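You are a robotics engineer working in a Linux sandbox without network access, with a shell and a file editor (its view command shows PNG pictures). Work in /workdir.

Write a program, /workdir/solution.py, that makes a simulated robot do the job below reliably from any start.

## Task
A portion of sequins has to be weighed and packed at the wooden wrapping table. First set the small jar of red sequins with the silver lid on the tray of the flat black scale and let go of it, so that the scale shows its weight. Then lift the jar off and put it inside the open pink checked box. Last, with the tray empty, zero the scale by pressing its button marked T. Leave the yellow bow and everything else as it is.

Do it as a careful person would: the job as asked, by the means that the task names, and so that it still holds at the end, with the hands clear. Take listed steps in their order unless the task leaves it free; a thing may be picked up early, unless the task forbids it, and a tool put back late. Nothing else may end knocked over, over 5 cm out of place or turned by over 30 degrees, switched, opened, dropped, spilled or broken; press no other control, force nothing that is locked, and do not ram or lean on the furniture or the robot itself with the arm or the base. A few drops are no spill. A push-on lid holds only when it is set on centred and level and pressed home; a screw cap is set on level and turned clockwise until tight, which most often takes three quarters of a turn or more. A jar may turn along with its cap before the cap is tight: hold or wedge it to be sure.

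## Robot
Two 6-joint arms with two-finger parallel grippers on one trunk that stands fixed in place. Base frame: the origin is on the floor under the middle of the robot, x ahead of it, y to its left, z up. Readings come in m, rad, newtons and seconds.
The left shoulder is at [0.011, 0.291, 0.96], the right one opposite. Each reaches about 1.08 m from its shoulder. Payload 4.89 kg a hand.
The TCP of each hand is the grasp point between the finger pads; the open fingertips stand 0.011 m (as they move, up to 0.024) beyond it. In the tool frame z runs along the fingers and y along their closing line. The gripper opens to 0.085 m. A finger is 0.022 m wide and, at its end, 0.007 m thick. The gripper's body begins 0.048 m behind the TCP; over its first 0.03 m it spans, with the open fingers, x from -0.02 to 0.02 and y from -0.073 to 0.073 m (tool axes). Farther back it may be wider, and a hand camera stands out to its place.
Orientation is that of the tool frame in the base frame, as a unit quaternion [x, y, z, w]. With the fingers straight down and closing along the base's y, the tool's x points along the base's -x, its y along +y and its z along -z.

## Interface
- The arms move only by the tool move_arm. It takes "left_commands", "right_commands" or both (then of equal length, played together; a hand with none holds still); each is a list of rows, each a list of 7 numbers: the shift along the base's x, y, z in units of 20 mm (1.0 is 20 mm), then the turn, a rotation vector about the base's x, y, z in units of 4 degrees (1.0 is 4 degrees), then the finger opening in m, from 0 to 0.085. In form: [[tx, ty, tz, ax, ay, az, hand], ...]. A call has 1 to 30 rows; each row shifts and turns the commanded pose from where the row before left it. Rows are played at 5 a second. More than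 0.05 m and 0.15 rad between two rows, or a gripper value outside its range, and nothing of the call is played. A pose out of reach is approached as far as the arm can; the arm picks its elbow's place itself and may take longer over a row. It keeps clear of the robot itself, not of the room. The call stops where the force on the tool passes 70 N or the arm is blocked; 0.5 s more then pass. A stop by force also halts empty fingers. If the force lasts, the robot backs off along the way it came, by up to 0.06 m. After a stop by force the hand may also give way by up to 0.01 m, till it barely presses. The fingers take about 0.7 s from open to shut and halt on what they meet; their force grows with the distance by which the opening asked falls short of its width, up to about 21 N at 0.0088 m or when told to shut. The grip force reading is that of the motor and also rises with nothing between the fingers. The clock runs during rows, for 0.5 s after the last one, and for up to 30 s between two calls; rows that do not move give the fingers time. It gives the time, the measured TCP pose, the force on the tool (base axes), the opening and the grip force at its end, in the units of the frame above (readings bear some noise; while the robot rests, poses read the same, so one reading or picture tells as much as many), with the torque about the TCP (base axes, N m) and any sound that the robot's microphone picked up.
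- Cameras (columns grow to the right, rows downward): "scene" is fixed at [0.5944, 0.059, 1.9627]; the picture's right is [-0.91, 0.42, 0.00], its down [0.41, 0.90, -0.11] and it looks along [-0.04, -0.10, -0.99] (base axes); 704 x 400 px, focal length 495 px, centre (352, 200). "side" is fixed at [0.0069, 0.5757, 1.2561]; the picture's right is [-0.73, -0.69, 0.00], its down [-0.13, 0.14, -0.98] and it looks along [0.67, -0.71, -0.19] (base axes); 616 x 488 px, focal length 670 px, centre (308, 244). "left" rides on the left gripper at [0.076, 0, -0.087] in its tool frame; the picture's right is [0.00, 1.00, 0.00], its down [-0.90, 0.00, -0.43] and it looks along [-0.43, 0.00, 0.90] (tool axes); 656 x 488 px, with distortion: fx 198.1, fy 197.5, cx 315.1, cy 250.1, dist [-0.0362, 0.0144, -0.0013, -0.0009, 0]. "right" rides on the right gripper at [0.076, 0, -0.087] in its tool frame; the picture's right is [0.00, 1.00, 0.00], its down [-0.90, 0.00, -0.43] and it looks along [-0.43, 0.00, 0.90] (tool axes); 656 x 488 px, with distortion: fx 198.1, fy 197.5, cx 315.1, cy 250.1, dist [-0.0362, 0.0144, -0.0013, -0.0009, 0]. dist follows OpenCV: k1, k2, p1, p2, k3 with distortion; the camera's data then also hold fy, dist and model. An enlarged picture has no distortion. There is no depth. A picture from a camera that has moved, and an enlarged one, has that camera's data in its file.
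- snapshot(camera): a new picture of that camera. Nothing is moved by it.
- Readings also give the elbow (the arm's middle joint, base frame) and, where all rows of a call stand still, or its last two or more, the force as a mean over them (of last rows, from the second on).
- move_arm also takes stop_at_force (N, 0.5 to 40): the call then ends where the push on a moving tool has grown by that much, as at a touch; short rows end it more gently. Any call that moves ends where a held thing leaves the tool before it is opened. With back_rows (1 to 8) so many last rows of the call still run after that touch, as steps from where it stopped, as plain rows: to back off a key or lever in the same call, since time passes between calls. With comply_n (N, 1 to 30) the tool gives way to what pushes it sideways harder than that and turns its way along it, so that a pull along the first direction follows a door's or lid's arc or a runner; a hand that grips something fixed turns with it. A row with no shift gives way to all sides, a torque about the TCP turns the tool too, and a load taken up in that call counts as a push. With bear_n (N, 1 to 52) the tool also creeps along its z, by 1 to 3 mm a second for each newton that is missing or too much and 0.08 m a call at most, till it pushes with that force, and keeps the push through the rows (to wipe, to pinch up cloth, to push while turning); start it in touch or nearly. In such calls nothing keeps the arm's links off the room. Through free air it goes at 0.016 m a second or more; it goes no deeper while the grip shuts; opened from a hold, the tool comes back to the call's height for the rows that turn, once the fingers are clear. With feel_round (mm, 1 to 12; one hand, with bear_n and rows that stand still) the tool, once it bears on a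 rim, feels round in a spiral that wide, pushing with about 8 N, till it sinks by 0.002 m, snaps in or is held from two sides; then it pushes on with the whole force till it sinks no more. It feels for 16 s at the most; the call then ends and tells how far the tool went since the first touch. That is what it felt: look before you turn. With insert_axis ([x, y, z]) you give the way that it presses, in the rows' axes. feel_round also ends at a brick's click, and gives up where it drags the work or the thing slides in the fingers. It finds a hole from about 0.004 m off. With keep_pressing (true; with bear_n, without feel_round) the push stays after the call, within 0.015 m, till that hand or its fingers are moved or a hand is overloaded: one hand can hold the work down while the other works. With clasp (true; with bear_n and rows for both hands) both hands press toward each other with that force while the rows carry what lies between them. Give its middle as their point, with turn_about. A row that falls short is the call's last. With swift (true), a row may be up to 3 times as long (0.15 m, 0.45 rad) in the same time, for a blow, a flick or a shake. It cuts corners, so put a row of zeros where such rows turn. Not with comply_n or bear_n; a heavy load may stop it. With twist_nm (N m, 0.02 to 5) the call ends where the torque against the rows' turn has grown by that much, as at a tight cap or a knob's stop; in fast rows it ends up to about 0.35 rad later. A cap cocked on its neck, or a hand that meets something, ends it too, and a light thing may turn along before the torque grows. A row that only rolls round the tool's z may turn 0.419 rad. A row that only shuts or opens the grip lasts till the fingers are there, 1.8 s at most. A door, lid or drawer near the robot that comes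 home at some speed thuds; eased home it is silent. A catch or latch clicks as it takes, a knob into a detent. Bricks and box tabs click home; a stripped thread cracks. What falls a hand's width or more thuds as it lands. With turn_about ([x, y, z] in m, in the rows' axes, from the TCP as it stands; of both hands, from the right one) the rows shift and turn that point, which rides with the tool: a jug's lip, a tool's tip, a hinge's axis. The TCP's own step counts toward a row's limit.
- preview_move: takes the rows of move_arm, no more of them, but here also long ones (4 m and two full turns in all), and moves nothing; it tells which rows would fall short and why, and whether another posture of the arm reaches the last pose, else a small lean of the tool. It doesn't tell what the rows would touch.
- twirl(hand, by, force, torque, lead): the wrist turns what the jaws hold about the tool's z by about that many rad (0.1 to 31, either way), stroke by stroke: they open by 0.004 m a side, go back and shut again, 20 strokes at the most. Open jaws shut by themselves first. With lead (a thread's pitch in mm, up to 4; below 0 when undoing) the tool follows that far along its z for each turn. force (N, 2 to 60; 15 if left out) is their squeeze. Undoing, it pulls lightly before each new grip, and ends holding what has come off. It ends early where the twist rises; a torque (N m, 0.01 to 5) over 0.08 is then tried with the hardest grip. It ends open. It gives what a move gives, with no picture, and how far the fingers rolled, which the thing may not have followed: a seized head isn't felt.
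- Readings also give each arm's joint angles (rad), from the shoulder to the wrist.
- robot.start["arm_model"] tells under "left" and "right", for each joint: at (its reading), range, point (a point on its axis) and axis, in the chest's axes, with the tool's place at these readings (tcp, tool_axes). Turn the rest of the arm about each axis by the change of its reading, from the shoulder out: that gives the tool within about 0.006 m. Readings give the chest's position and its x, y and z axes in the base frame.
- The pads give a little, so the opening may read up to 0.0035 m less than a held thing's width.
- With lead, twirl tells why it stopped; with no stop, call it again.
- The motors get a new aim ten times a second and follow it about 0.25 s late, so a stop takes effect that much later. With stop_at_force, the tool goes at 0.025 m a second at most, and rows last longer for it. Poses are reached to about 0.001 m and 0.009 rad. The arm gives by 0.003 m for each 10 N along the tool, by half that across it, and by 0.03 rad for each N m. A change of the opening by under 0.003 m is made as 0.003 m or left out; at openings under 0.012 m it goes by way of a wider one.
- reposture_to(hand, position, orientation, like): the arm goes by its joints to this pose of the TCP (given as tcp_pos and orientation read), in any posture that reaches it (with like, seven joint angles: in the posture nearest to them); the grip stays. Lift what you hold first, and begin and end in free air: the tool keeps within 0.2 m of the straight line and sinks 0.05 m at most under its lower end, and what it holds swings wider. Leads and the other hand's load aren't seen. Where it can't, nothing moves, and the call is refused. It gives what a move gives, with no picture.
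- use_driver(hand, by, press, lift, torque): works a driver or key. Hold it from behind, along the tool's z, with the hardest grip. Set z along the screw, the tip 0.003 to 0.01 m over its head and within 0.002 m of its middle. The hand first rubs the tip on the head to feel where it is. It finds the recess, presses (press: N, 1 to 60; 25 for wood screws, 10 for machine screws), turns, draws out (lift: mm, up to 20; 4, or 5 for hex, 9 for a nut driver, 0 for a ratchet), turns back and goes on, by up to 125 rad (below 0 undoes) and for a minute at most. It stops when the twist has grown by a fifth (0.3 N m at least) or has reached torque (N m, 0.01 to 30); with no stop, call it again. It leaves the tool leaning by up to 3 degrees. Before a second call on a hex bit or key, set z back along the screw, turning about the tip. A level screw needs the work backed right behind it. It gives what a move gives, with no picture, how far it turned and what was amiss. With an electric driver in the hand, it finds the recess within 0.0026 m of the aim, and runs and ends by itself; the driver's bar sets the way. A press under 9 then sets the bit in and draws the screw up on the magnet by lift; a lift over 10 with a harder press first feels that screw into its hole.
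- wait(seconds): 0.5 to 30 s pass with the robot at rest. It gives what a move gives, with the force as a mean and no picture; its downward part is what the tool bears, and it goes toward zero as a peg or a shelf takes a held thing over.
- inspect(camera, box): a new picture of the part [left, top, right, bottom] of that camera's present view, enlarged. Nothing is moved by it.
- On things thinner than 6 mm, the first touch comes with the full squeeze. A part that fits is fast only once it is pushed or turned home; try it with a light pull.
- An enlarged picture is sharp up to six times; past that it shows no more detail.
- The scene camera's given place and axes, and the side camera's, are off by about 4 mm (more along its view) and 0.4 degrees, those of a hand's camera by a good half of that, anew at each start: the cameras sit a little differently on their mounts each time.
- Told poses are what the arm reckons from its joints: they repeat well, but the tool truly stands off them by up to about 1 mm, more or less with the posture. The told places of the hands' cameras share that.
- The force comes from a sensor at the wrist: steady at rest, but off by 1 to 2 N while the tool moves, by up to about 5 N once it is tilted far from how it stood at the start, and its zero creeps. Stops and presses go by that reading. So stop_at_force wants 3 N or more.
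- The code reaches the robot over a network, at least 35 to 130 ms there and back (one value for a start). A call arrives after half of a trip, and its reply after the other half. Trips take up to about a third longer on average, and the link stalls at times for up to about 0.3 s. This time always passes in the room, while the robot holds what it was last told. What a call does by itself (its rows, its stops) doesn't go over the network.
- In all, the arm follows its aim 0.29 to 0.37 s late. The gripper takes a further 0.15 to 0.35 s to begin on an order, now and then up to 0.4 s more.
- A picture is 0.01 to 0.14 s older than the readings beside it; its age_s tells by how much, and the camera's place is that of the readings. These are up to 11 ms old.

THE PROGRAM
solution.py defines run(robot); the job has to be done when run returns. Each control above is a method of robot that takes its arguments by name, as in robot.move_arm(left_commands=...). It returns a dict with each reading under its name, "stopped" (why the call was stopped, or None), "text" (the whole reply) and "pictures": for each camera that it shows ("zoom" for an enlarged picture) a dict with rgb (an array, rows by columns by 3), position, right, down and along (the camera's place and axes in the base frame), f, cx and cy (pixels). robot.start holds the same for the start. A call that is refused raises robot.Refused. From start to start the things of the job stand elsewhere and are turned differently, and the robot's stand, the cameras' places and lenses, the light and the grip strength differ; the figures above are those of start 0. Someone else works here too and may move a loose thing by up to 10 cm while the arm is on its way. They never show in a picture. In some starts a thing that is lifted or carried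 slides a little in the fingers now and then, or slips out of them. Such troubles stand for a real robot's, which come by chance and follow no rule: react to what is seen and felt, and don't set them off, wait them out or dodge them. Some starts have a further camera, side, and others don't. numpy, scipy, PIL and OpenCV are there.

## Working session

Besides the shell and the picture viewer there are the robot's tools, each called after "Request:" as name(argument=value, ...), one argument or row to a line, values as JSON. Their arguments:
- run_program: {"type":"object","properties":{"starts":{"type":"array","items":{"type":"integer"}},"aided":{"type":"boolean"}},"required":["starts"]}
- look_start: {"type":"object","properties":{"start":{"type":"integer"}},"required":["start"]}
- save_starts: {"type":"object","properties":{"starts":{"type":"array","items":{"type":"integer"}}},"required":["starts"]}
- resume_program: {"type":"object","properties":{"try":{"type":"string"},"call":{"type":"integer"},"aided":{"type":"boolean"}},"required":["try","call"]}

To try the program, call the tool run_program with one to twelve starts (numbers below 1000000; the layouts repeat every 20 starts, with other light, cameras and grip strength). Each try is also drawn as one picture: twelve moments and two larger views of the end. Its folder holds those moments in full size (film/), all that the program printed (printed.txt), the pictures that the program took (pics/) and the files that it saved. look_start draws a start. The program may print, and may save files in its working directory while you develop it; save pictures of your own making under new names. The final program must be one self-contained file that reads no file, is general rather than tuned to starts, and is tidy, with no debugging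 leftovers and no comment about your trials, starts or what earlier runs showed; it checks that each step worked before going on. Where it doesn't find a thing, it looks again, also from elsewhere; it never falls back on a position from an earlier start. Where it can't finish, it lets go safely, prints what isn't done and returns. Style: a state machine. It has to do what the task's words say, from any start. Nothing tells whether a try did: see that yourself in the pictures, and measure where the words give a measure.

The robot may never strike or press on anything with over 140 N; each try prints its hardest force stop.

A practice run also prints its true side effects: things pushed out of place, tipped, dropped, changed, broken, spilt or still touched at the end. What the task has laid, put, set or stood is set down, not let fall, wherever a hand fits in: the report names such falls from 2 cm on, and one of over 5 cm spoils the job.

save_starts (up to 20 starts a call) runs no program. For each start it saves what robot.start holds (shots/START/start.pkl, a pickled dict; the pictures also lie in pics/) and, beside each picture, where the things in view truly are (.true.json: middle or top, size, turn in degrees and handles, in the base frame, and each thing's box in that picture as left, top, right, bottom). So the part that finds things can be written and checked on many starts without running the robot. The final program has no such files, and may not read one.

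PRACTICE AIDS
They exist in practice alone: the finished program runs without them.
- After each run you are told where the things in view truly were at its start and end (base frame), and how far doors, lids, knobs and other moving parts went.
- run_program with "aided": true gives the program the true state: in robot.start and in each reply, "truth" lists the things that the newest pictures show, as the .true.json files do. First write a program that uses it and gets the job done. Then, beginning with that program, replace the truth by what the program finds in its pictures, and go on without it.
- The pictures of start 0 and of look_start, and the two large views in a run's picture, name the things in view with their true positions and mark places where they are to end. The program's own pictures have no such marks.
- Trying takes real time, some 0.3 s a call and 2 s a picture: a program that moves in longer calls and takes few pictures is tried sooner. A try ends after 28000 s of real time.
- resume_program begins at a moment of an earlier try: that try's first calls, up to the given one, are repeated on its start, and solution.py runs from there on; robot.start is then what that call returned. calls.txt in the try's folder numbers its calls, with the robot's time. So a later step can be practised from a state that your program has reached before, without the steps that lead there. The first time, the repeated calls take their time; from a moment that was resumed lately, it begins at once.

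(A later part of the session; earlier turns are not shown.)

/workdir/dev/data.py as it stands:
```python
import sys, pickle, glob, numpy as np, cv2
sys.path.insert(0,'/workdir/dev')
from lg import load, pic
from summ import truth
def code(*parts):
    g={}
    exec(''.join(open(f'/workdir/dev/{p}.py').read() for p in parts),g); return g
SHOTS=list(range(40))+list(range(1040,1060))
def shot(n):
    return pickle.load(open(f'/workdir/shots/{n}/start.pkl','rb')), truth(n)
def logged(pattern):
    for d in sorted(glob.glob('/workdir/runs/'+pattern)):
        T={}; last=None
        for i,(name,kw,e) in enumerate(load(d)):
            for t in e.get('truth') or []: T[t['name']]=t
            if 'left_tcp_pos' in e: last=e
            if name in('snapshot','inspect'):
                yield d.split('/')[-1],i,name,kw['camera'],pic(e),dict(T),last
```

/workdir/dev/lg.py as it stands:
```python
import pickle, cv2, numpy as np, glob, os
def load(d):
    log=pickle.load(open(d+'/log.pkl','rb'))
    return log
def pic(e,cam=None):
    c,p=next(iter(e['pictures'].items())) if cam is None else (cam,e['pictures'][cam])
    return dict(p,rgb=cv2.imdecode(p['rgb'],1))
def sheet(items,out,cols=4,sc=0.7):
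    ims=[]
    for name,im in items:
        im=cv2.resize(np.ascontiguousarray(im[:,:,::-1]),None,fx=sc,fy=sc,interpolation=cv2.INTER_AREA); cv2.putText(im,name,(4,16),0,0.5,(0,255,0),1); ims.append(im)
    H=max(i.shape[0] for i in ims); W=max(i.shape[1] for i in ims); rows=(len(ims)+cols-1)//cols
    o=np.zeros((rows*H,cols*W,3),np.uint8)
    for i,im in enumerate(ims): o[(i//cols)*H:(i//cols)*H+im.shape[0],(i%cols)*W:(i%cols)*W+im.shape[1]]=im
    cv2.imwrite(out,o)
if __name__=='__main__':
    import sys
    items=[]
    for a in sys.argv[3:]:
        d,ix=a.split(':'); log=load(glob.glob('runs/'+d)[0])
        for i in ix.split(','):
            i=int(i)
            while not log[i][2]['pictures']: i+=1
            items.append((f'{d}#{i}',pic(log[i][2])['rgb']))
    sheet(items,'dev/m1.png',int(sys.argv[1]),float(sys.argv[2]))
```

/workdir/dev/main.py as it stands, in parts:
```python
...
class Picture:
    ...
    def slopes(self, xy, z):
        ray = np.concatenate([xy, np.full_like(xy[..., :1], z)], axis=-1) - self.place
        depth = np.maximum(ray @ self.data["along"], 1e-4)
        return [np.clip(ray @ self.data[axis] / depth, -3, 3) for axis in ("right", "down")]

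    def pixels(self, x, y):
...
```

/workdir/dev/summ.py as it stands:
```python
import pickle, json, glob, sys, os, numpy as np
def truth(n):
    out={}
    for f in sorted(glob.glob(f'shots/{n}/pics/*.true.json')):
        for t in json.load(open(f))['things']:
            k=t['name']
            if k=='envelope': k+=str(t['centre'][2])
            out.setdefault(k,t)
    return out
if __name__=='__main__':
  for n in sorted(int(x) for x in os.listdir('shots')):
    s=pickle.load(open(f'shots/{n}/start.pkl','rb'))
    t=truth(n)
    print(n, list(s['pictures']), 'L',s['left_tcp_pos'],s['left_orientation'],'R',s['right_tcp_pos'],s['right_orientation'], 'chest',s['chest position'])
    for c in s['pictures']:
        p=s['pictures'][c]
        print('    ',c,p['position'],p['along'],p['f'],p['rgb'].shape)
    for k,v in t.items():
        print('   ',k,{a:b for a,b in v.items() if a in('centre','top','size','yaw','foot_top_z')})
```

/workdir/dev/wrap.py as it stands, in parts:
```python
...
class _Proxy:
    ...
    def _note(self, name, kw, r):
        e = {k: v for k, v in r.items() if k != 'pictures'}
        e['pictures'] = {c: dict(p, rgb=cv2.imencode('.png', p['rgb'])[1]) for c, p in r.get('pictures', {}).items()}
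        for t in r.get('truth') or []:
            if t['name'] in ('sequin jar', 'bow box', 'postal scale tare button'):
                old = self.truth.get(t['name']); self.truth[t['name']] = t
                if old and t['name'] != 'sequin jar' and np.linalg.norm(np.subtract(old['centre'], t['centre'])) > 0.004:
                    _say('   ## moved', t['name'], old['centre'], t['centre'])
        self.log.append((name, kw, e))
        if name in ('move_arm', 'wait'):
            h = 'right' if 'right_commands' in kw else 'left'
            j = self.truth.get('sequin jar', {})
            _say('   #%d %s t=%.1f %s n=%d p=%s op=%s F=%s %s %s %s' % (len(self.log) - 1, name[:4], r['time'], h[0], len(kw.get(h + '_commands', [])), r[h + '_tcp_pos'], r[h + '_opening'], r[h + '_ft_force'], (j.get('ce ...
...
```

```bash
cd /workdir; python3 - <<'E'
import sys; sys.path.insert(0,'dev')
from lg import *
import numpy as np
np.set_printoptions(precision=3,suppress=True,linewidth=200)
log=load('runs/008_start13')
for i in (8,10,11,13,18,44,46,47,51):
    n,kw,e=log[i]
    print(i,n,[k for k in e if k not in ('pictures',)][:0], e['text'][:700].replace('\n',' | '))
    print('   joints',e['left_joint angles'],e['left_orientation'], 'stopped',e['stopped'])
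    r=np.array(kw['left_commands']); print('   sum',r.sum(0), r[0], r[-1])
print(log[10][2].keys())
E
```

```text
8 move_arm [] time: 19.6 | left_tcp_pos: [0.79, -0.042, 1.0071] | left_orientation: [0.98, 0.172, 0.1, -0.019] | left_ft_force: [0.5, 0.0, 0.8] | left_moment: [0.02, 0.08, 0.01] | left_opening: 0.0851 | left_finger_force: 0.1 | left_joint angles: [0.45, 0.902, 0.0, 0.651, 1.695, 1.719, -2.354] | left_elbow: [0.357, 0.268, 1.2232] | right_tcp_pos: [0.3996, -0.46, 1.1602] | right_orientation: [0.0, 1.0, 0.0, 0.0] | right_ft_force: [-0.1, 0.0, -0.3] | right_moment: [0.01, -0.01, 0.0] | right_opening: 0.0851 | right_finger_force: 0.0 | right_joint angles: [-0.52, -0.421, 0.0, 1.852, 1.431, 1.571, -0.52] | right_elbow: [-0.0868, -0.328, 1.3479] | left joints allow a turn about the tool's z of: [0.698, -5.411] | chest position: [0.0, -0.0, 0.9601
   joints [0.45, 0.902, 0.0, 0.651, 1.695, 1.719, -2.354] [0.98, 0.172, 0.1, -0.019] stopped None
   sum [  1.67   -2.255  -0.03    2.025   0.359 -40.028   2.295] [ 0.     0.     1.06  -0.    -0.    -0.     0.085] [ 0.     0.    -1.075  0.     0.     0.     0.085]
10 move_arm [] time: 22.1 | left_tcp_pos: [0.7919, -0.0435, 1.0495] | left_orientation: [0.895, 0.433, 0.096, -0.044] | left_ft_force: [0.3, 0.3, 0.9] | left_moment: [-0.04, 0.06, 0.0] | left_opening: 0.0851 | left_finger_force: 0.1 | left_joint angles: [0.468, 1.145, 0.0, 0.047, 1.239, 1.777, -1.78] | left_elbow: [0.4019, 0.24, 1.136] | left hand out of reach, approached as far as the arm can: row 7 (row 7: joint 3 at its end (1 is at the shoulder); short by 0.002 m and 0.07 rad) | right_tcp_pos: [0.3997, -0.4601, 1.1602] | right_orientation: [0.0, 1.0, 0.0, 0.0] | right_ft_force: [0.3, 0.0, -0.7] | right_moment: [0.0, 0.03, 0.01] | right_opening: 0.0851 | right_finger_force: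 0.1 | right_joint angles: [-0.52, -0.421, 0.0, 1.852, 1.431, 
   joints [0.468, 1.145, 0.0, 0.047, 1.239, 1.777, -1.78] [0.895, 0.433, 0.096, -0.044] stopped None
   sum [ 0.858 -0.84   2.145 -0.01   0.001 49.013  2.55 ] [ 0.     0.     1.072 -0.038 -0.014  0.     0.085] [ 0.031 -0.03   0.    -0.001  0.002  1.75   0.085]
11 move_arm [] time: 23.1 | left_tcp_pos: [0.7902, -0.043, 1.048] | left_orientation: [0.882, 0.459, 0.095, -0.044] | left_ft_force: [0.8, 0.1, 0.0] | left_moment: [0.0, 0.1, 0.01] | left_opening: 0.0851 | left_finger_force: 0.0 | left_joint angles: [0.468, 1.15, 0.0, 0.035, 1.225, 1.777, -1.719] | left_elbow: [0.4031, 0.2389, 1.1342] | left hand out of reach, approached as far as the arm can: row 1 (row 1: joint 3 at its end (1 is at the shoulder); short by 0.002 m and 0.07 rad) | right_tcp_pos: [0.3997, -0.46, 1.1602] | right_orientation: [0.0, 1.0, 0.0, 0.0] | right_ft_force: [0.2, 0.0, -0.5] | right_moment: [0.0, 0.02, 0.0] | right_opening: 0.0851 | right_finger_force: 0.0 | right_joint angles: [-0.52, -0.421, 0.0, 1.852, 1.431, 1.57
   joints [0.468, 1.15, 0.0, 0.035, 1.225, 1.777, -1.719] [0.882, 0.459, 0.095, -0.044] stopped None
   sum [ 0.368 -0.36  -2.15  -0.021  0.005 21.006  1.19 ] [ 0.031 -0.03   0.    -0.001  0.002  1.75   0.085] [ 0.     0.    -1.075  0.     0.     0.     0.085]
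13 move_arm [] time: 24.5 | left_tcp_pos: [0.7888, -0.0414, 1.0492] | left_orientation: [0.882, 0.459, 0.095, -0.044] | left_ft_force: [0.3, -0.3, 0.5] | left_moment: [0.05, 0.06, 0.01] | left_opening: 0.0851 | left_finger_force: 0.1 | left_joint angles: [0.466, 1.101, 0.0, 0.133, 1.274, 1.777, -1.721] | left_elbow: [0.395, 0.243, 1.1519] | left hand out of reach, approached as far as the arm can: row 2 (row 2: joint 3 at its end (1 is at the shoulder); short by 0.003 m and 0.122 rad) | right_tcp_pos: [0.3997, -0.4601, 1.1602] | right_orientation: [0.0, 1.0, 0.0, 0.0] | right_ft_force: [0.4, -0.1, -0.6] | right_moment: [0.02, 0.05, 0.01] | right_opening: 0.0851 | right_finger_force: 0.0 | right_joint angles: [-0.52, -0.421, 0.0, 1.852, 1
   joints [0.466, 1.101, 0.0, 0.133, 1.274, 1.777, -1.721] [0.882, 0.459, 0.095, -0.044] stopped None
   sum [ 1.007 -0.911  0.1    0.079  0.112 50.765  2.55 ] [0.    0.    0.1   0.079 0.113 0.    0.085] [ 0.035 -0.031  0.     0.    -0.     1.751  0.085]
18 move_arm [] time: 28.7 | left_tcp_pos: [0.7849, -0.0384, 1.0472] | left_orientation: [0.847, 0.521, 0.092, -0.05] | left_ft_force: [0.6, 0.5, 0.8] | left_moment: [-0.07, 0.1, 0.01] | left_opening: 0.0851 | left_finger_force: 0.1 | left_joint angles: [0.466, 1.148, 0.0, 0.035, 1.196, 1.78, -1.573] | left_elbow: [0.4032, 0.24, 1.1342] | left hand out of reach, approached as far as the arm can: row 1 (row 1: joint 3 at its end (1 is at the shoulder); short by 0.003 m and 0.087 rad) | right_tcp_pos: [0.3997, -0.4601, 1.1602] | right_orientation: [0.0, 1.0, 0.0, 0.0] | right_ft_force: [0.2, -0.1, -0.7] | right_moment: [0.02, 0.02, 0.0] | right_opening: 0.0851 | right_finger_force: 0.0 | right_joint angles: [-0.52, -0.421, 0.0, 1.852, 1.431
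   joints [0.466, 1.148, 0.0, 0.035, 1.196, 1.78, -1.573] [0.847, 0.521, 0.092, -0.05] stopped None
   sum [ 1.301 -1.112 -5.806  0.066  0.14  52.583  2.55 ] [ 0.043 -0.037 -0.194  0.067  0.145  1.753  0.085] [ 0.043 -0.037 -0.194  0.    -0.     1.753  0.085]
44 move_arm [] time: 53.2 | left_tcp_pos: [0.7715, -0.0294, 0.9612] | left_orientation: [0.733, 0.674, 0.078, -0.057] | left_ft_force: [0.1, 0.4, 0.7] | left_moment: [-0.07, 0.02, 0.01] | left_opening: 0.0851 | left_finger_force: 0.1 | left_joint angles: [0.457, 0.997, 0.0, 0.543, 1.489, 1.758, -1.194] | left_elbow: [0.377, 0.2561, 1.1909] | right_tcp_pos: [0.3997, -0.46, 1.1602] | right_orientation: [0.0, 1.0, 0.0, 0.0] | right_ft_force: [-0.5, 0.3, -0.4] | right_moment: [-0.03, -0.07, 0.0] | right_opening: 0.0851 | right_finger_force: 0.0 | right_joint angles: [-0.52, -0.421, 0.0, 1.852, 1.431, 1.571, -0.52] | right_elbow: [-0.0868, -0.328, 1.3479] | left joints allow a turn about the tool's z of: [1.745, -4.189] | chest position: [0.0, -0
   joints [0.457, 0.997, 0.0, 0.543, 1.489, 1.758, -1.194] [0.733, 0.674, 0.078, -0.057] stopped None
   sum [ 0.     0.    -4.15   0.     0.     0.     0.255] [ 0.     0.    -1.383  0.     0.     0.     0.085] [ 0.     0.    -1.383  0.     0.     0.     0.085]
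46 move_arm [] time: 55.5 | left_tcp_pos: [0.7704, -0.0291, 1.0385] | left_orientation: [0.734, 0.672, 0.072, -0.062] | left_ft_force: [1.0, 0.3, 0.6] | left_moment: [-0.03, 0.15, 0.03] | left_opening: 0.0851 | left_finger_force: 0.1 | left_joint angles: [0.456, 1.155, 0.0, 0.019, 1.112, 1.751, -1.197] | left_elbow: [0.4061, 0.2431, 1.131] | left hand out of reach, approached as far as the arm can: row 3 (row 3: joint 3 at its end (1 is at the shoulder); short by 0.011 m and 0.0 rad) | right_tcp_pos: [0.3996, -0.46, 1.1602] | right_orientation: [0.0, 1.0, 0.0, 0.0] | right_ft_force: [-0.6, -0.3, -0.8] | right_moment: [0.05, -0.09, 0.01] | right_opening: 0.0851 | right_finger_force: 0.1 | right_joint angles: [-0.52, -0.421, 0.0, 1.852, 1.
   joints [0.456, 1.155, 0.0, 0.019, 1.112, 1.751, -1.197] [0.734, 0.672, 0.072, -0.062] stopped None
   sum [-18.575  24.47    9.94   -1.78   -1.35   23.73    1.7  ] [0.    0.    1.48  0.026 0.308 0.    0.085] [0.    0.    0.    0.    0.    0.    0.085]
47 move_arm [] time: 56.4 | left_tcp_pos: [0.7689, -0.028, 1.0417] | left_orientation: [0.734, 0.672, 0.072, -0.062] | left_ft_force: [-0.2, 0.6, 0.8] | left_moment: [-0.09, -0.02, -0.02] | left_opening: 0.0851 | left_finger_force: 0.0 | left_joint angles: [0.456, 1.152, 0.0, 0.019, 1.107, 1.751, -1.197] | left_elbow: [0.406, 0.243, 1.1329] | left hand out of reach, approached as far as the arm can: row 1 (row 1: joint 3 at its end (1 is at the shoulder); short by 0.008 m and 0.0 rad) | right_tcp_pos: [0.3997, -0.46, 1.1602] | right_orientation: [0.0, 1.0, 0.0, 0.0] | right_ft_force: [-0.1, 0.0, -0.7] | right_moment: [0.01, -0.02, 0.01] | right_opening: 0.0851 | right_finger_force: 0.0 | right_joint angles: [-0.52, -0.421, 0.0, 1.852, 1.
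   joints [0.456, 1.152, 0.0, 0.019, 1.107, 1.751, -1.197] [0.734, 0.672, 0.072, -0.062] stopped None
   sum [-18.52   24.455   6.075  -1.782  -1.555  23.77    1.53 ] [ 0.     0.     0.575  0.007  0.082 -0.     0.085] [0.    0.    0.    0.    0.    0.    0.085]
51 move_arm [] time: 71.0 | left_tcp_pos: [0.3996, 0.4585, 1.1595] | left_orientation: [0.001, 1.0, 0.001, 0.002] | left_ft_force: [0.1, -0.5, 0.1] | left_moment: [0.09, 0.01, 0.01] | left_opening: 0.0851 | left_finger_force: 0.1 | left_joint angles: [-0.517, -0.424, 0.0, 1.857, 1.436, 1.571, -0.518] | left_elbow: [-0.0891, 0.328, 1.3471] | right_tcp_pos: [0.3997, -0.4608, 1.1601] | right_orientation: [0.0, 1.0, 0.0, 0.0] | right_ft_force: [-0.7, -0.4, -0.3] | right_moment: [0.05, -0.1, -0.01] | right_opening: 0.0851 | right_finger_force: 0.1 | right_joint angles: [-0.522, -0.421, 0.0, 1.852, 1.431, 1.571, -0.522] | right_elbow: [-0.0868, -0.328, 1.3479] | left joints allow a turn about the tool's z of: [2.443, -3.491] | chest position: [0.0
   joints [-0.517, -0.424, 0.0, 1.857, 1.436, 1.571, -0.518] [0.001, 1.0, 0.001, 0.002] stopped None
   sum [-18.385  24.355   5.7    -1.739  -1.495  23.751   1.53 ] [0.    0.    0.2   0.009 0.107 0.    0.085] [0.    0.    0.    0.    0.    0.    0.085]
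dict_keys(['stopped', 'text', 'time', 'left_tcp_pos', 'left_orientation', 'left_ft_force', 'left_moment', 'left_opening', 'left_finger_force', 'left_joint angles', 'left_elbow', 'left hand out of reach, approached as far as the arm can', 'right_tcp_pos', 'right_orientation', 'right_ft_force', 'right_moment', 'right_opening', 'right_finger_force', 'right_joint angles', 'right_elbow', "left joints allow a turn about the tool's z of", 'chest position', 'chest axes', 'truth', 'pictures'])
```

```bash
cd /workdir; cut -c1-200 runs/008_start13/trace.txt | sed -n 86,125p; echo ......; grep -n -B14 -A14 '## moved' runs/008_start15/trace.txt | cut -c1-200 | head -70
```

```text
       lying_jar 0.06 [ 0.627 -0.254] 190
       standing_jar 0.41 [ 0.816 -0.067]
       lying_jar 0.16 [ 0.875 -0.276] 220
== survey jar Jar(xy=array([ 0.814, -0.064]), heading=None) slide 0.000 
   #57 move t=98.2 l n=11 p=[0.4004, 0.4597, 1.1604] op=0.0851 F=[-0.2, -0.4, 0.3] ([0.813, -0.066, 0.912], 0)  
   #59 move t=102.1 l n=15 p=[0.5793, -0.0004, 1.2494] op=0.0851 F=[0.2, -0.1, 1.0] ([0.813, -0.066, 0.912], 0)  
       refine_block box 0.683 -0.286 -75.0
       refine_block box 0.683 -0.285 -75.5
       refine_block scale 0.756 0.222 -0.9
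       refine_block scale 0.758 0.217 0.5
       standing_jar 0.82 [ 0.818 -0.064]
== decide jar Jar(xy=array([ 0.818, -0.064]), heading=None) slide 0.000 
== approach jar Jar(xy=array([ 0.818, -0.064]), heading=None) slide 0.000 Plan(cost=np.float64(1.087034586263246), hand='left', grip=array([ 0.818, -0.064,  0.917,  1.92 ,  0.209]), goal=array([0.776,
   #61 move t=107.3 l n=20 p=[0.8175, -0.0633, 1.0073] op=0.0851 F=[0.2, -0.6, -0.2] ([0.813, -0.066, 0.912], 0)  
       standing_jar 0.82 [ 0.813 -0.067]
   #63 move t=108.9 l n=2 p=[0.8129, -0.067, 0.9681] op=0.0851 F=[0.2, -0.4, 0.5] ([0.813, -0.066, 0.912], 0)  
       standing_jar 0.76 [ 0.813 -0.067]
== grasp jar Jar(xy=array([ 0.813, -0.067]), heading=None) slide 0.000 
   #65 move t=110.1 l n=1 p=[0.813, -0.0667, 0.967] op=0.0851 F=[0.1, -0.4, 0.5] ([0.813, -0.066, 0.912], 0)  
   #66 move t=113.3 l n=12 p=[0.813, -0.067, 0.9154] op=0.0851 F=[0.3, -0.5, 0.3] ([0.813, -0.066, 0.912], 0)  
       best_lid 0.67 [ 0.813 -0.067  0.944]
   #68 move t=116.0 l n=2 p=[0.8129, -0.0671, 0.9156] op=0.0481 F=[0.1, -0.4, 0.5] ([0.812, -0.066, 0.912], 0)  
       best_lid 0.55 [ 0.813 -0.067  0.945]
== carry jar Jar(xy=array([ 0.813, -0.067]), heading=None) slide 0.000 
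       route to [0.776 0.217 0.947 1.92  0.214] zmax 0.947 n=26 strain 0.0
   #70 move t=117.1 l n=1 p=[0.813, -0.0671, 0.9288] op=0.0481 F=[0.0, -0.4, -0.8] ([0.812, -0.066, 0.925], 0)  
       best_lid 0.53 [ 0.812 -0.067  0.958]
   #72 move t=119.7 l n=5 p=[0.7616, -0.0424, 0.9301] op=0.0474 F=[0.1, -0.2, 2.7] ([0.761, -0.043, 0.912], 0)  
       best_lid 0.58 [ 0.761 -0.042  0.943]
== carry jar Jar(xy=array([ 0.813, -0.067]), heading=None) slide 0.016 
       route to [ 0.762 -0.042  0.945  1.323  0.215] zmax 0.945 n=9 strain 0.0
   #74 move t=120.8 l n=1 p=[0.7616, -0.0432, 0.9439] op=0.0474 F=[0.0, -0.6, -0.2] ([0.761, -0.044, 0.926], 0)  
       best_lid 0.57 [ 0.762 -0.045  0.959]
   #76 move t=123.5 l n=8 p=[0.7624, -0.0424, 0.946] op=0.0474 F=[-0.2, -1.0, -0.2] ([0.762, -0.043, 0.928], 0)  
       best_lid 0.66 [ 0.761 -0.042  0.959]
== set_down jar Jar(xy=array([ 0.813, -0.067]), heading=None) slide 0.016 
   #79 move t=125.6 l n=5 p=[0.7607, -0.0416, 0.9303] op=0.0474 F=[0.0, -0.7, 0.7] ([0.761, -0.042, 0.912], 0)  stopped in row 5 (left hand): the force on the tool changed by as much as was asked; the
       best_lid 0.65 [ 0.76  -0.042  0.943]
== withdraw jar Jar(xy=array([ 0.813, -0.067]), heading=None) slide 0.016 
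   #81 move t=127.6 l n=2 p=[0.7607, -0.0416, 0.9303] op=0.0847 F=[-0.3, -0.7, 0.2] ([0.76, -0.042, 0.912], 0)  
......
26-== carry jar Jar(xy=array([0.587, 0.015]), heading=None) slide 0.000 
27-       route to [ 0.78   0.214  0.947 -1.396  0.001] zmax 0.947 n=26 strain 0.0
28-   #17 move t=23.2 l n=1 p=[0.586, 0.0148, 0.9285] op=0.0481 F=[0.1, -0.1, -0.7] ([0.586, 0.015, 0.923], 0)  
29-       best_lid 0.50 [0.585 0.015 0.945]
30-   #19 move t=25.0 l n=5 p=[0.6464, 0.0121, 0.9292] op=0.0481 F=[-0.8, -0.4, -0.7] ([0.646, 0.012, 0.924], 1)  
31-       best_lid 0.49 [0.646 0.012 0.946]
32-   #21 move t=27.0 l n=6 p=[0.7053, 0.0363, 0.9288] op=0.0473 F=[-0.6, -0.7, -0.5] ([0.705, 0.036, 0.912], 0)  
33-       best_lid 0.62 [0.704 0.036 0.946]
34-   #23 move t=28.8 l n=5 p=[0.7406, 0.0813, 0.9295] op=0.0468 F=[-0.2, -0.5, 0.2] ([0.741, 0.081, 0.912], 1)  
35-       best_lid 0.61 [0.74  0.079 0.945]
36-       bare_share scale 0.08 hand=True
37-   #25 move t=29.8 l n=1 p=[0.7463, 0.092, 0.9469] op=0.0468 F=[-0.3, -0.2, -1.2] ([0.746, 0.092, 0.93], 0)  
38-       best_lid 0.62 [0.746 0.09  0.962]
39-       bare_share scale 0.10 hand=True
40:   ## moved postal scale tare button [0.664, 0.165, 0.899] [0.665, 0.169, 0.899]
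41-   #27 move t=31.0 l n=2 p=[0.7579, 0.1163, 0.947] op=0.0468 F=[-0.1, -3.6, -0.6] ([0.758, 0.116, 0.93], 0)  
42-       best_lid 0.61 [0.758 0.116 0.964]
43-       bare_share scale 0.11 hand=True
44-   #29 move t=32.2 l n=2 p=[0.7669, 0.1468, 0.9473] op=0.0468 F=[0.2, -0.6, -0.1] ([0.767, 0.147, 0.93], 0)  
45-       best_lid 0.62 [0.767 0.145 0.962]
46-       bare_share scale 0.08 hand=True
47-   #31 move t=33.8 l n=4 p=[0.7804, 0.2139, 0.9473] op=0.0468 F=[-0.2, -1.6, 3.9] ([0.78, 0.214, 0.93], 0)  
48-       best_lid 0.63 [0.78  0.212 0.962]
49-       bare_share scale 0.09 hand=False
50-== set_down jar Jar(xy=array([0.587, 0.015]), heading=None) slide 0.000 
51-   #34 move t=35.1 l n=6 p=[0.7803, 0.2144, 0.9472] op=0.0468 F=[-0.3, -0.2, 1.4] ([0.78, 0.214, 0.93], 0)  stopped in row 3 (left hand): the force on the tool changed by as much as was asked; the 
52-       best_lid 0.63 [0.78  0.212 0.962]
53-== withdraw jar Jar(xy=array([0.587, 0.015]), heading=None) slide 0.000 
54-   #36 move t=36.9 l n=2 p=[0.7803, 0.2142, 0.9472] op=0.0853 F=[0.4, -0.5, 0.0] ([0.78, 0.214, 0.93], 0)  
```

```bash
cd /workdir; sed -n 14,26p runs/008_start15/trace.txt | cut -c1-200; python3 dev/lg.py 3 0.65 008_start15:14,16,18,20,22,28
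```

```text
== decide jar Jar(xy=array([0.587, 0.014]), heading=None) slide 0.000 
== approach jar Jar(xy=array([0.587, 0.014]), heading=None) slide 0.000 Plan(cost=np.float64(0.0005251305184323759), hand='left', grip=array([ 0.587,  0.014,  0.917, -1.396,  0.   ]), goal=array([ 0.7
   #8 move t=14.6 l n=1 p=[0.5866, 0.0137, 1.0068] op=0.0853 F=[0.0, -0.3, -0.2] ([0.587, 0.015, 0.912], 0)  
       standing_jar 0.76 [0.587 0.014]
   #10 move t=15.8 l n=1 p=[0.5864, 0.0146, 0.9667] op=0.0853 F=[0.1, -0.9, -0.7] ([0.587, 0.015, 0.912], 0)  
       standing_jar 0.65 [0.587 0.015]
== grasp jar Jar(xy=array([0.587, 0.015]), heading=None) slide 0.000 
   #12 move t=16.9 l n=1 p=[0.5862, 0.0146, 0.9669] op=0.0853 F=[0.3, -0.6, 0.0] ([0.587, 0.015, 0.912], 0)  
   #13 move t=19.9 l n=12 p=[0.5862, 0.0148, 0.9171] op=0.0853 F=[0.1, -0.2, 0.5] ([0.587, 0.015, 0.912], 0)  
       best_lid 0.58 [0.588 0.013 0.944]
   #15 move t=22.3 l n=2 p=[0.5861, 0.0148, 0.9173] op=0.0481 F=[0.1, -0.1, 0.6] ([0.586, 0.015, 0.912], 0)  
       best_lid 0.49 [0.585 0.015 0.934]
== carry jar Jar(xy=array([0.587, 0.015]), heading=None) slide 0.000 
```

View /workdir/dev/m1.png

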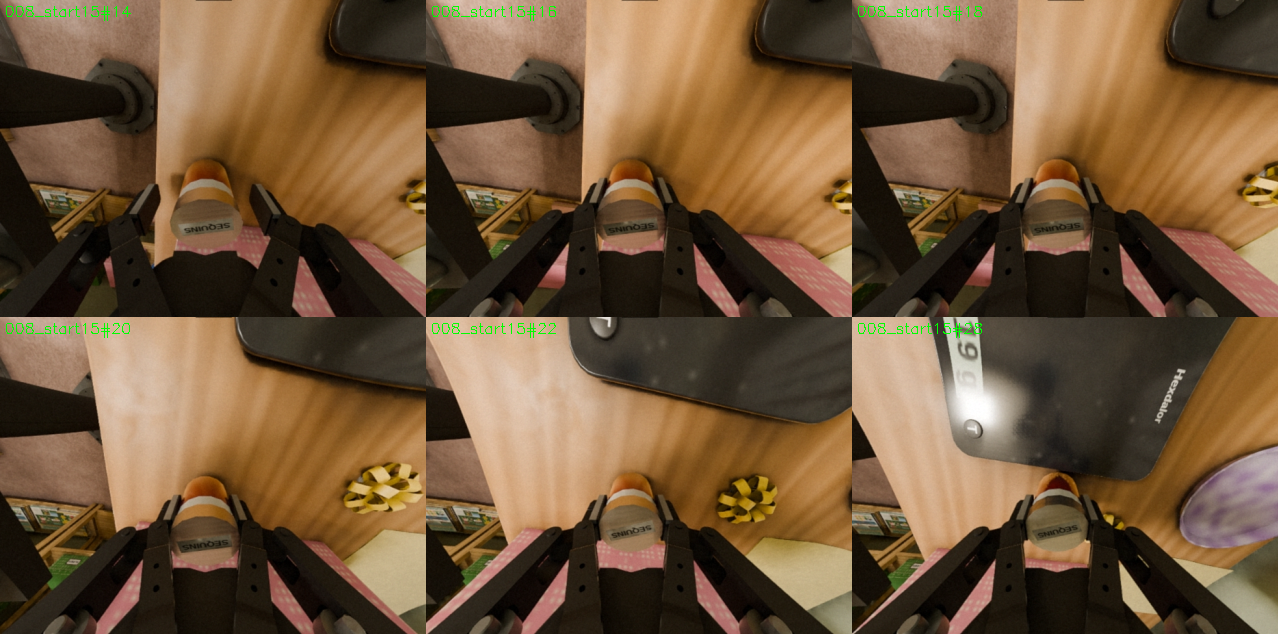

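```bash
cd /workdir; awk '/== weigh/{f=1} f' runs/008_start17/trace.txt | grep -v best_lid | cut -c1-215 | sed -n 12,88p
```

```text
   #57 move t=62.3 r n=1 p=[0.7663, 0.167, 0.985] op=0.0853 F=[1.0, -1.9, 1.1] ([0.764, 0.164, 0.93], 0)  
   #58 move t=65.5 r n=12 p=[0.7667, 0.1662, 0.9348] op=0.0853 F=[0.9, -1.8, 1.0] ([0.764, 0.164, 0.93], 0)  
   #60 move t=68.0 r n=2 p=[0.7658, 0.1657, 0.9352] op=0.0489 F=[1.0, -1.7, 1.2] ([0.765, 0.164, 0.93], 0)  
== carry jar Jar(xy=array([0.766, 0.166]), heading=None) slide 0.000 
       route to [ 0.764 -0.234  1.077 -2.793  0.419] zmax 1.077 n=36 strain 0.0
   #62 move t=69.0 r n=1 p=[0.7657, 0.1659, 0.9464] op=0.0489 F=[0.8, -1.8, -0.4] ([0.765, 0.164, 0.941], 0)  
   #64 move t=71.1 r n=6 p=[0.7523, 0.1102, 0.9473] op=0.0484 F=[1.1, -1.2, -0.1] ([0.751, 0.107, 0.942], 0)  
   #66 move t=73.1 r n=4 p=[0.7462, 0.0709, 0.9471] op=0.0283 F=[1.3, -1.0, 0.7] ([0.739, 0.034, 0.904], 89)  stopped in row 4 (right hand): the held thing left the tool; the commanded pose is now the
== withdraw jar Jar(xy=array([0.766, 0.166]), heading=None) slide 0.000 
   #67 move t=75.2 r n=2 p=[0.7462, 0.0709, 0.9471] op=0.0853 F=[1.4, -1.1, 0.7] ([0.739, 0.036, 0.903], 90)  
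   #68 move t=76.5 r n=3 p=[0.7462, 0.0709, 1.0071] op=0.0853 F=[1.0, -1.3, 0.5] ([0.739, 0.036, 0.903], 90)  
       standing_jar 0.26 [0.767 0.012]
       lying_jar 0.20 [0.736 0.037] 260
== survey jar Jar(xy=array([0.766, 0.166]), heading=None) slide 0.000 
   #70 move t=82.1 r n=20 p=[0.3992, -0.4593, 1.1605] op=0.0853 F=[-0.3, -0.1, -0.2] ([0.739, 0.036, 0.903], 90)  
   #72 move t=85.9 l n=15 p=[0.5806, -0.0006, 1.2505] op=0.0853 F=[-1.2, 0.3, 0.9] ([0.739, 0.036, 0.903], 90)  
       refine_block box 0.742 -0.236 -10.7
       refine_block box 0.738 -0.228 -10.7
       refine_block scale 0.760 0.171 0.0
       refine_block scale 0.762 0.165 -0.9
       standing_jar 0.20 [0.684 0.215]
       lying_jar 0.28 [0.746 0.036] 275
       lying_jar 0.28 [0.746 0.038] 270
== decide jar Jar(xy=array([0.746, 0.038]), heading=np.float64(4.71238898038469)) slide 0.000 
== approach jar Jar(xy=array([0.746, 0.038]), heading=np.float64(4.71238898038469)) slide 0.000 Plan(cost=np.float64(9.299607097813427), hand='left', grip=array([0.746, 0.038, 0.909, 1.571, 0.419]), goal=array([0.64
   #74 move t=94.5 l n=18 p=[0.7451, 0.0385, 0.9979] op=0.0853 F=[-0.7, 0.1, 0.8] ([0.739, 0.036, 0.903], 90)  
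       standing_jar 0.20 [0.765 0.136]
       lying_jar 0.37 [0.736 0.036] 275
       lying_jar 0.43 [0.736 0.036] 275
== decide jar Jar(xy=array([0.736, 0.036]), heading=np.float64(4.799655442984406)) slide 0.000 
== approach jar Jar(xy=array([0.736, 0.036]), heading=np.float64(4.799655442984406)) slide 0.000 Plan(cost=np.float64(7.674798034397864), hand='left', grip=array([0.736, 0.036, 0.909, 1.658, 0.419]), goal=array([0.6
   #76 move t=96.8 l n=1 p=[0.7357, 0.0363, 0.9997] op=0.0853 F=[-0.6, -0.3, 1.2] ([0.739, 0.036, 0.903], 90)  
       standing_jar 0.22 [0.702 0.074]
       lying_jar 0.38 [0.734 0.036] 275
       lying_jar 0.44 [0.736 0.036] 275
   #78 move t=99.0 l n=1 p=[0.7368, 0.0355, 0.9984] op=0.0853 F=[-1.1, 0.6, 0.9] ([0.739, 0.036, 0.903], 90)  
       standing_jar 0.25 [0.857 0.105]
       lying_jar 0.36 [0.736 0.036] 270
       lying_jar 0.42 [0.736 0.036] 275
== grasp jar Jar(xy=array([0.736, 0.036]), heading=np.float64(4.799655442984406)) slide 0.000 
   #80 move t=101.3 l n=1 p=[0.7362, 0.0364, 0.9585] op=0.0853 F=[-0.7, -0.3, 1.4] ([0.739, 0.036, 0.903], 90)  
   #81 move t=104.4 l n=12 p=[0.7355, 0.0362, 0.9097] op=0.0853 F=[-1.3, 0.4, 1.2] ([0.739, 0.036, 0.903], 90)  
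   #82 move t=106.8 l n=2 p=[0.7355, 0.0362, 0.9102] op=0.0499 F=[-0.7, 0.2, 1.9] ([0.735, 0.035, 0.903], 90)  
== carry jar Jar(xy=array([0.736, 0.036]), heading=np.float64(4.799655442984406)) slide 0.000 
       route to [0.641 0.025 0.934 0.524 0.419] zmax 0.934 n=14 strain 0.0
   #83 move t=107.7 l n=1 p=[0.7355, 0.0359, 0.9336] op=0.0499 F=[-1.1, 0.1, 1.0] ([0.736, 0.035, 0.927], 90)  
   #85 move t=109.9 l n=7 p=[0.6959, 0.0248, 0.9343] op=0.0499 F=[-0.8, 0.1, 0.4] ([0.696, 0.024, 0.927], 90)  
   #87 move t=111.9 l n=6 p=[0.6411, 0.0249, 0.9339] op=0.0499 F=[-1.0, -0.2, -0.8] ([0.64, 0.024, 0.927], 90)  
== set_down jar Jar(xy=array([0.736, 0.036]), heading=np.float64(4.799655442984406)) slide 0.000 
   #90 move t=114.1 l n=7 p=[0.6411, 0.0252, 0.9102] op=0.0499 F=[-0.8, 0.6, 0.9] ([0.64, 0.024, 0.903], 90)  stopped in row 7 (left hand): the force on the tool changed by as much as was asked; the c
== withdraw jar Jar(xy=array([0.736, 0.036]), heading=np.float64(4.799655442984406)) slide 0.000 
   #92 move t=115.9 l n=2 p=[0.641, 0.0252, 0.9102] op=0.0853 F=[-1.2, 0.5, 0.1] ([0.64, 0.024, 0.903], 90)  
   #93 move t=117.6 l n=5 p=[0.6411, 0.0253, 1.0072] op=0.0853 F=[-1.1, -0.5, -0.5] ([0.64, 0.024, 0.903], 90)  
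       standing_jar 0.33 [0.66  0.089]
       lying_jar 0.42 [0.641 0.021] 205
       lying_jar 0.44 [0.641 0.021] 205
== decide jar Jar(xy=array([0.641, 0.021]), heading=np.float64(3.5779249665883754)) slide 0.000 
== approach jar Jar(xy=array([0.641, 0.021]), heading=np.float64(3.5779249665883754)) slide 0.000 Plan(cost=np.float64(-0.3178465432729725), hand='left', grip=array([ 0.641,  0.021,  0.909,  0.436, -0.733]), goal=ar
   #95 move t=121.7 l n=8 p=[0.6408, 0.0209, 0.9992] op=0.0853 F=[-1.5, -0.2, 0.8] ([0.64, 0.024, 0.903], 90)  
       standing_jar 0.19 [0.76  0.081]
       lying_jar 0.26 [0.641 0.021] 205
       lying_jar 0.34 [0.645 0.025] 210
   #97 move t=124.2 l n=1 p=[0.6452, 0.0256, 0.9989] op=0.0853 F=[-1.1, 0.0, -0.2] ([0.64, 0.024, 0.903], 90)  
       standing_jar 0.16 [0.696 0.016]
       lying_jar 0.27 [0.641 0.023] 205
       lying_jar 0.36 [0.645 0.025] 210
== grasp jar Jar(xy=array([0.645, 0.025]), heading=np.float64(3.6651914291880923)) slide 0.000 
   #99 move t=128.5 l n=11 p=[0.6455, 0.0244, 0.959] op=0.0853 F=[-0.4, -0.4, 0.0] ([0.64, 0.024, 0.903], 90)  
   #100 move t=131.6 l n=12 p=[0.6452, 0.0262, 0.9086] op=0.0853 F=[-0.8, -1.2, -0.3] ([0.64, 0.024, 0.903], 90)  
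   #101 move t=134.2 l n=2 p=[0.6451, 0.0262, 0.9087] op=0.0491 F=[-0.5, -1.3, -0.1] ([0.64, 0.024, 0.903], 90)  
== carry jar Jar(xy=array([0.645, 0.025]), heading=np.float64(3.6651914291880923)) slide 0.000 
       route to [0.641 0.025 0.934 0.524 0.838] zmax 0.934 n=18 strain 0.0
   #102 move t=135.4 l n=2 p=[0.645, 0.0264, 0.9335] op=0.0491 F=[-0.9, -0.7, -0.5] ([0.641, 0.024, 0.928], 90)  
   #104 move t=139.6 l n=17 p=[0.6424, 0.0237, 0.9348] op=0.0491 F=[-0.3, -0.8, 0.4] ([0.637, 0.02, 0.94], 1)  
       bare_share scale 0.07 hand=False
== set_down jar Jar(xy=array([0.645, 0.025]), heading=np.float64(3.6651914291880923)) slide 0.000 
   #107 move t=141.9 l n=7 p=[0.641, 0.0255, 0.9072] op=0.0491 F=[-0.1, -0.9, 1.5] ([0.636, 0.022, 0.912], 1)  stopped in row 7 (left hand): the force on the tool changed by as much as was asked; the c
```

```bash
cd /workdir; for s in 6 8 18; do echo "--- $s"; grep -v '^   #' runs/008_start$s/trace.txt | grep -v -E 'best_lid|refine|bare_' | cut -c1-100 | tail -22 | head -21; done; python3 dev/lg.py 3 0.65 008_start17:69,71,73,75,96,98
```

```text
--- 6
       shows_weight True
== decide jar Jar(xy=array([0.776, 0.26 ]), heading=None) slide 0.000 
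== approach jar Jar(xy=array([0.776, 0.26 ]), heading=None) slide 0.000 Plan(cost=np.float64(0.37350
       standing_jar 0.80 [0.776 0.261]
       standing_jar 0.76 [0.776 0.261]
== grasp jar Jar(xy=array([0.776, 0.261]), heading=None) slide 0.000 
== carry jar Jar(xy=array([0.776, 0.261]), heading=None) slide 0.000 
       route to [ 0.677 -0.115  1.077  1.222  0.21 ] zmax 1.077 n=35 strain 0.0
== carry jar Jar(xy=array([0.776, 0.261]), heading=None) slide 0.008 
== set_down jar Jar(xy=array([0.776, 0.261]), heading=None) slide 0.008 
== withdraw jar Jar(xy=array([0.776, 0.261]), heading=None) slide 0.008 
       standing_jar 0.39 [ 0.679 -0.115]
       lying_jar 0.10 [ 0.571 -0.229] 285
== survey jar Jar(xy=array([0.776, 0.261]), heading=None) slide 0.008 
       standing_jar 0.70 [ 0.681 -0.118]
== decide jar Jar(xy=array([ 0.681, -0.118]), heading=None) slide 0.008 
== tare jar Jar(xy=array([ 0.681, -0.118]), heading=None) slide 0.008 
       find_button [0.663 0.215]
       find_button [0.663 0.214]
       shows_weight False
== finish jar Jar(xy=array([ 0.681, -0.118]), heading=None) slide 0.008 
--- 8
== tare jar Jar(xy=array([ 0.712, -0.214]), heading=None) slide 0.000 
       find_button [0.665 0.165]
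       find_button [0.665 0.164]
       shows_weight False
== finish jar Jar(xy=array([ 0.712, -0.214]), heading=None) slide 0.000 
       standing_jar 0.41 [ 0.72  -0.214]
       lying_jar 0.13 [ 0.664 -0.248] 40
== survey jar Jar(xy=array([ 0.712, -0.214]), heading=None) slide 0.000 
       standing_jar 0.24 [ 0.718 -0.215]
       lying_jar 0.12 [ 0.655 -0.258] 335
       standing_jar 0.30 [ 0.718 -0.219]
       lying_jar 0.11 [ 0.871 -0.284] 170
       standing_jar 0.24 [ 0.718 -0.215]
       lying_jar 0.12 [ 0.655 -0.258] 335
       standing_jar 0.36 [ 0.718 -0.212]
       lying_jar 0.11 [ 0.881 -0.296] 165
       standing_jar 0.24 [ 0.718 -0.215]
       lying_jar 0.12 [ 0.655 -0.258] 335
       standing_jar 0.43 [ 0.718 -0.224]
== decide jar Jar(xy=array([ 0.718, -0.224]), heading=None) slide 0.000 
== finish jar Jar(xy=array([ 0.718, -0.224]), heading=None) slide 0.000 
--- 18
== decide jar Jar(xy=array([0.711, 0.162]), heading=None) slide 0.024 
== approach jar Jar(xy=array([0.711, 0.162]), heading=None) slide 0.024 Plan(cost=np.float64(0.46076
       standing_jar 0.79 [0.714 0.164]
       standing_jar 0.61 [0.713 0.163]
== grasp jar Jar(xy=array([0.713, 0.163]), heading=None) slide 0.024 
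== carry jar Jar(xy=array([0.713, 0.163]), heading=None) slide 0.000 
       route to [ 0.678 -0.224  1.077 -2.094  0.202] zmax 1.077 n=35 strain 0.0
== set_down jar Jar(xy=array([0.713, 0.163]), heading=None) slide 0.000 
== withdraw jar Jar(xy=array([0.713, 0.163]), heading=None) slide 0.000 
       standing_jar 0.26 [ 0.677 -0.224]
       lying_jar 0.04 [ 0.678 -0.342] 355
== survey jar Jar(xy=array([0.713, 0.163]), heading=None) slide 0.000 
       standing_jar 0.24 [ 0.68  -0.227]
       lying_jar 0.01 [ 0.605 -0.232] 0
       standing_jar 0.51 [ 0.679 -0.231]
== decide jar Jar(xy=array([ 0.679, -0.231]), heading=None) slide 0.000 
== tare jar Jar(xy=array([ 0.679, -0.231]), heading=None) slide 0.000 
       find_button [0.663 0.165]
       find_button [0.663 0.165]
       shows_weight False
== finish jar Jar(xy=array([ 0.679, -0.231]), heading=None) slide 0.000 
```

View /workdir/dev/m1.png

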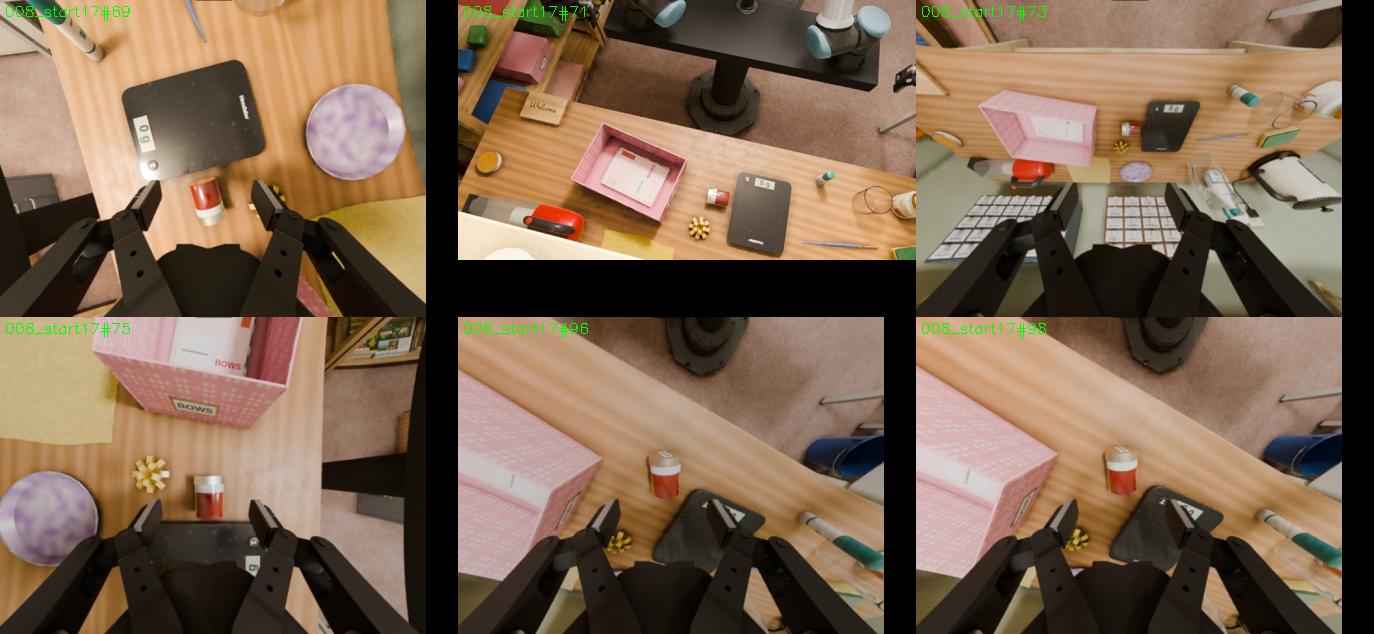

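```bash
cd /workdir; cat > dev/crop.py <<'E'
import sys; sys.path.insert(0,'/workdir/dev')
from data import *
g=code('p0','p1'); Picture=g['Picture']
def crop(p,c,half=0.07,n=200):
    P=Picture(p); xy=np.array([c[:2],[c[0]+half,c[1]],[c[0],c[1]+half]],float)
    u,v=P.pixels(*P.slopes(xy,c[2])); r=max(np.hypot(u[1]-u[0],v[1]-v[0]),np.hypot(u[2]-u[0],v[2]-v[0]))
    M=np.array([[n/2/r,0,n/2-u[0]*n/2/r],[0,n/2/r,n/2-v[0]*n/2/r]])
    return cv2.warpAffine(p['rgb'],M,(n,n),flags=cv2.INTER_CUBIC)
E
cat > dev/t1.py <<'E'
from crop import *
from lg import sheet
items=[]
for d,i,name,cam,p,T,last in logged('008*'):
    j=T.get('sequin jar')
    if j and abs(j['centre'][2]-0.923)<0.002 and last['left_opening']>0.08 and last['right_opening']>0.08 or j and abs(j['centre'][2]-0.923)<0.002 and name=='inspect' and cam=='scene':
        b=T.get('bow box')
        if b and np.hypot(*np.subtract(b['centre'],j['centre'])[:2])<0.1:
            if name=='inspect' and p['f']>1500 and cam=='scene' and False: continue
            im=crop(p,j['centre'])
            if im.mean()>20 and (im.sum(2)==0).mean()<0.3: items.append((f"{d[9:]}#{i}{cam[0]}{name[0]}",im))
print(len(items)); sheet(items[:54],'dev/m1.png',9,0.8)
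E
cd dev; python3 - <<'E'
import os; os.chdir('/workdir'); import sys; sys.path.insert(0,'dev'); exec(open('dev/t1.py').read())
E
```

```text
55
```

View /workdir/dev/m1.png

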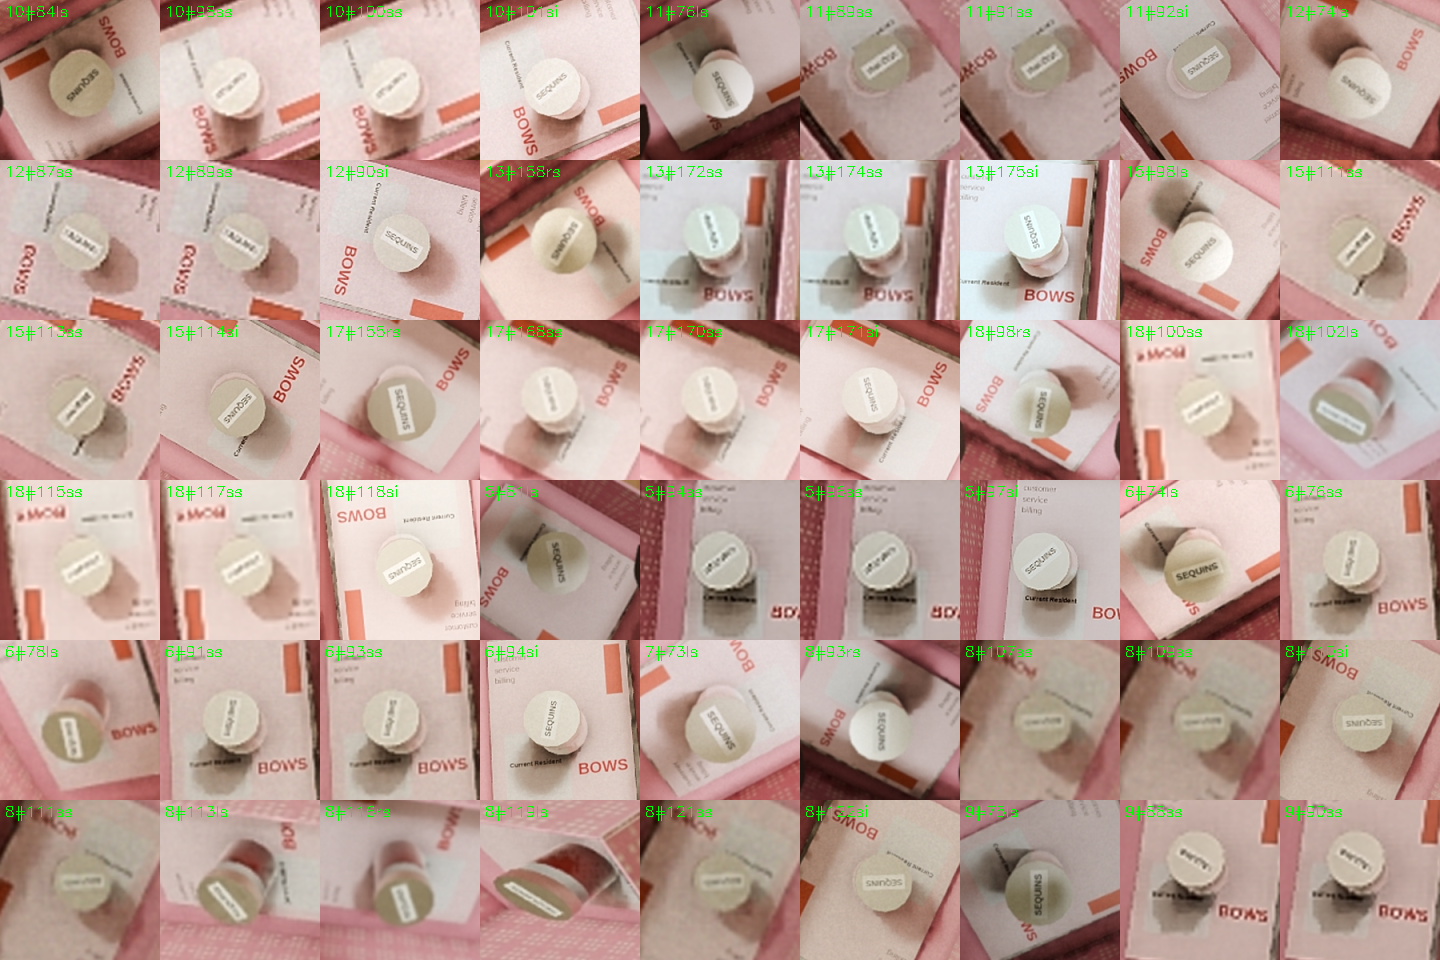

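```bash
cd /workdir; nproc; free -g | head -2; cat > dev/mkset.py <<'E'
import sys; sys.path.insert(0,'/workdir/dev')
from data import *
import os
out=[]
for d in sorted(glob.glob('/workdir/runs/0*')):
    if not os.path.exists(d+'/log.pkl'): continue
    T={}; last=None; base={}
    for i,(name,kw,e) in enumerate(load(d)):
        now={}
        for t in e.get('truth') or []:
            if t['name']=='sequin jar' and t['centre'][2]>1.15 and t['centre'][1]<-0.7: continue
            T[t['name']]=t; now[t['name']]=t
        if 'left_tcp_pos' in e: last=e
        if name in('snapshot','inspect') and 'sequin jar' in T:
            c,p=next(iter(e['pictures'].items()))
            out.append(dict(run=d.split('/')[-1],i=i,name=name,cam=kw['camera'],pic=p,jar=T['sequin jar'],fresh='sequin jar' in now,box=T.get('bow box'),
               last={k:v for k,v in last.items() if k not in('pictures','truth','text')}))
pickle.dump(out,open('/workdir/dev/set.pkl','wb')); print(len(out)); print(out[5]['jar'])
E
python3 dev/mkset.py
```

```text
2
               total        used        free      shared  buff/cache   available
Mem:               3           0           3           0           0           3Traceback (most recent call last):
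  File "/workdir/dev/mkset.py", line 8, in <module>
    for i,(name,kw,e) in enumerate(load(d)):
          ^^^^^^^^^^^
ValueError: not enough values to unpack (expected 3, got 2)
```

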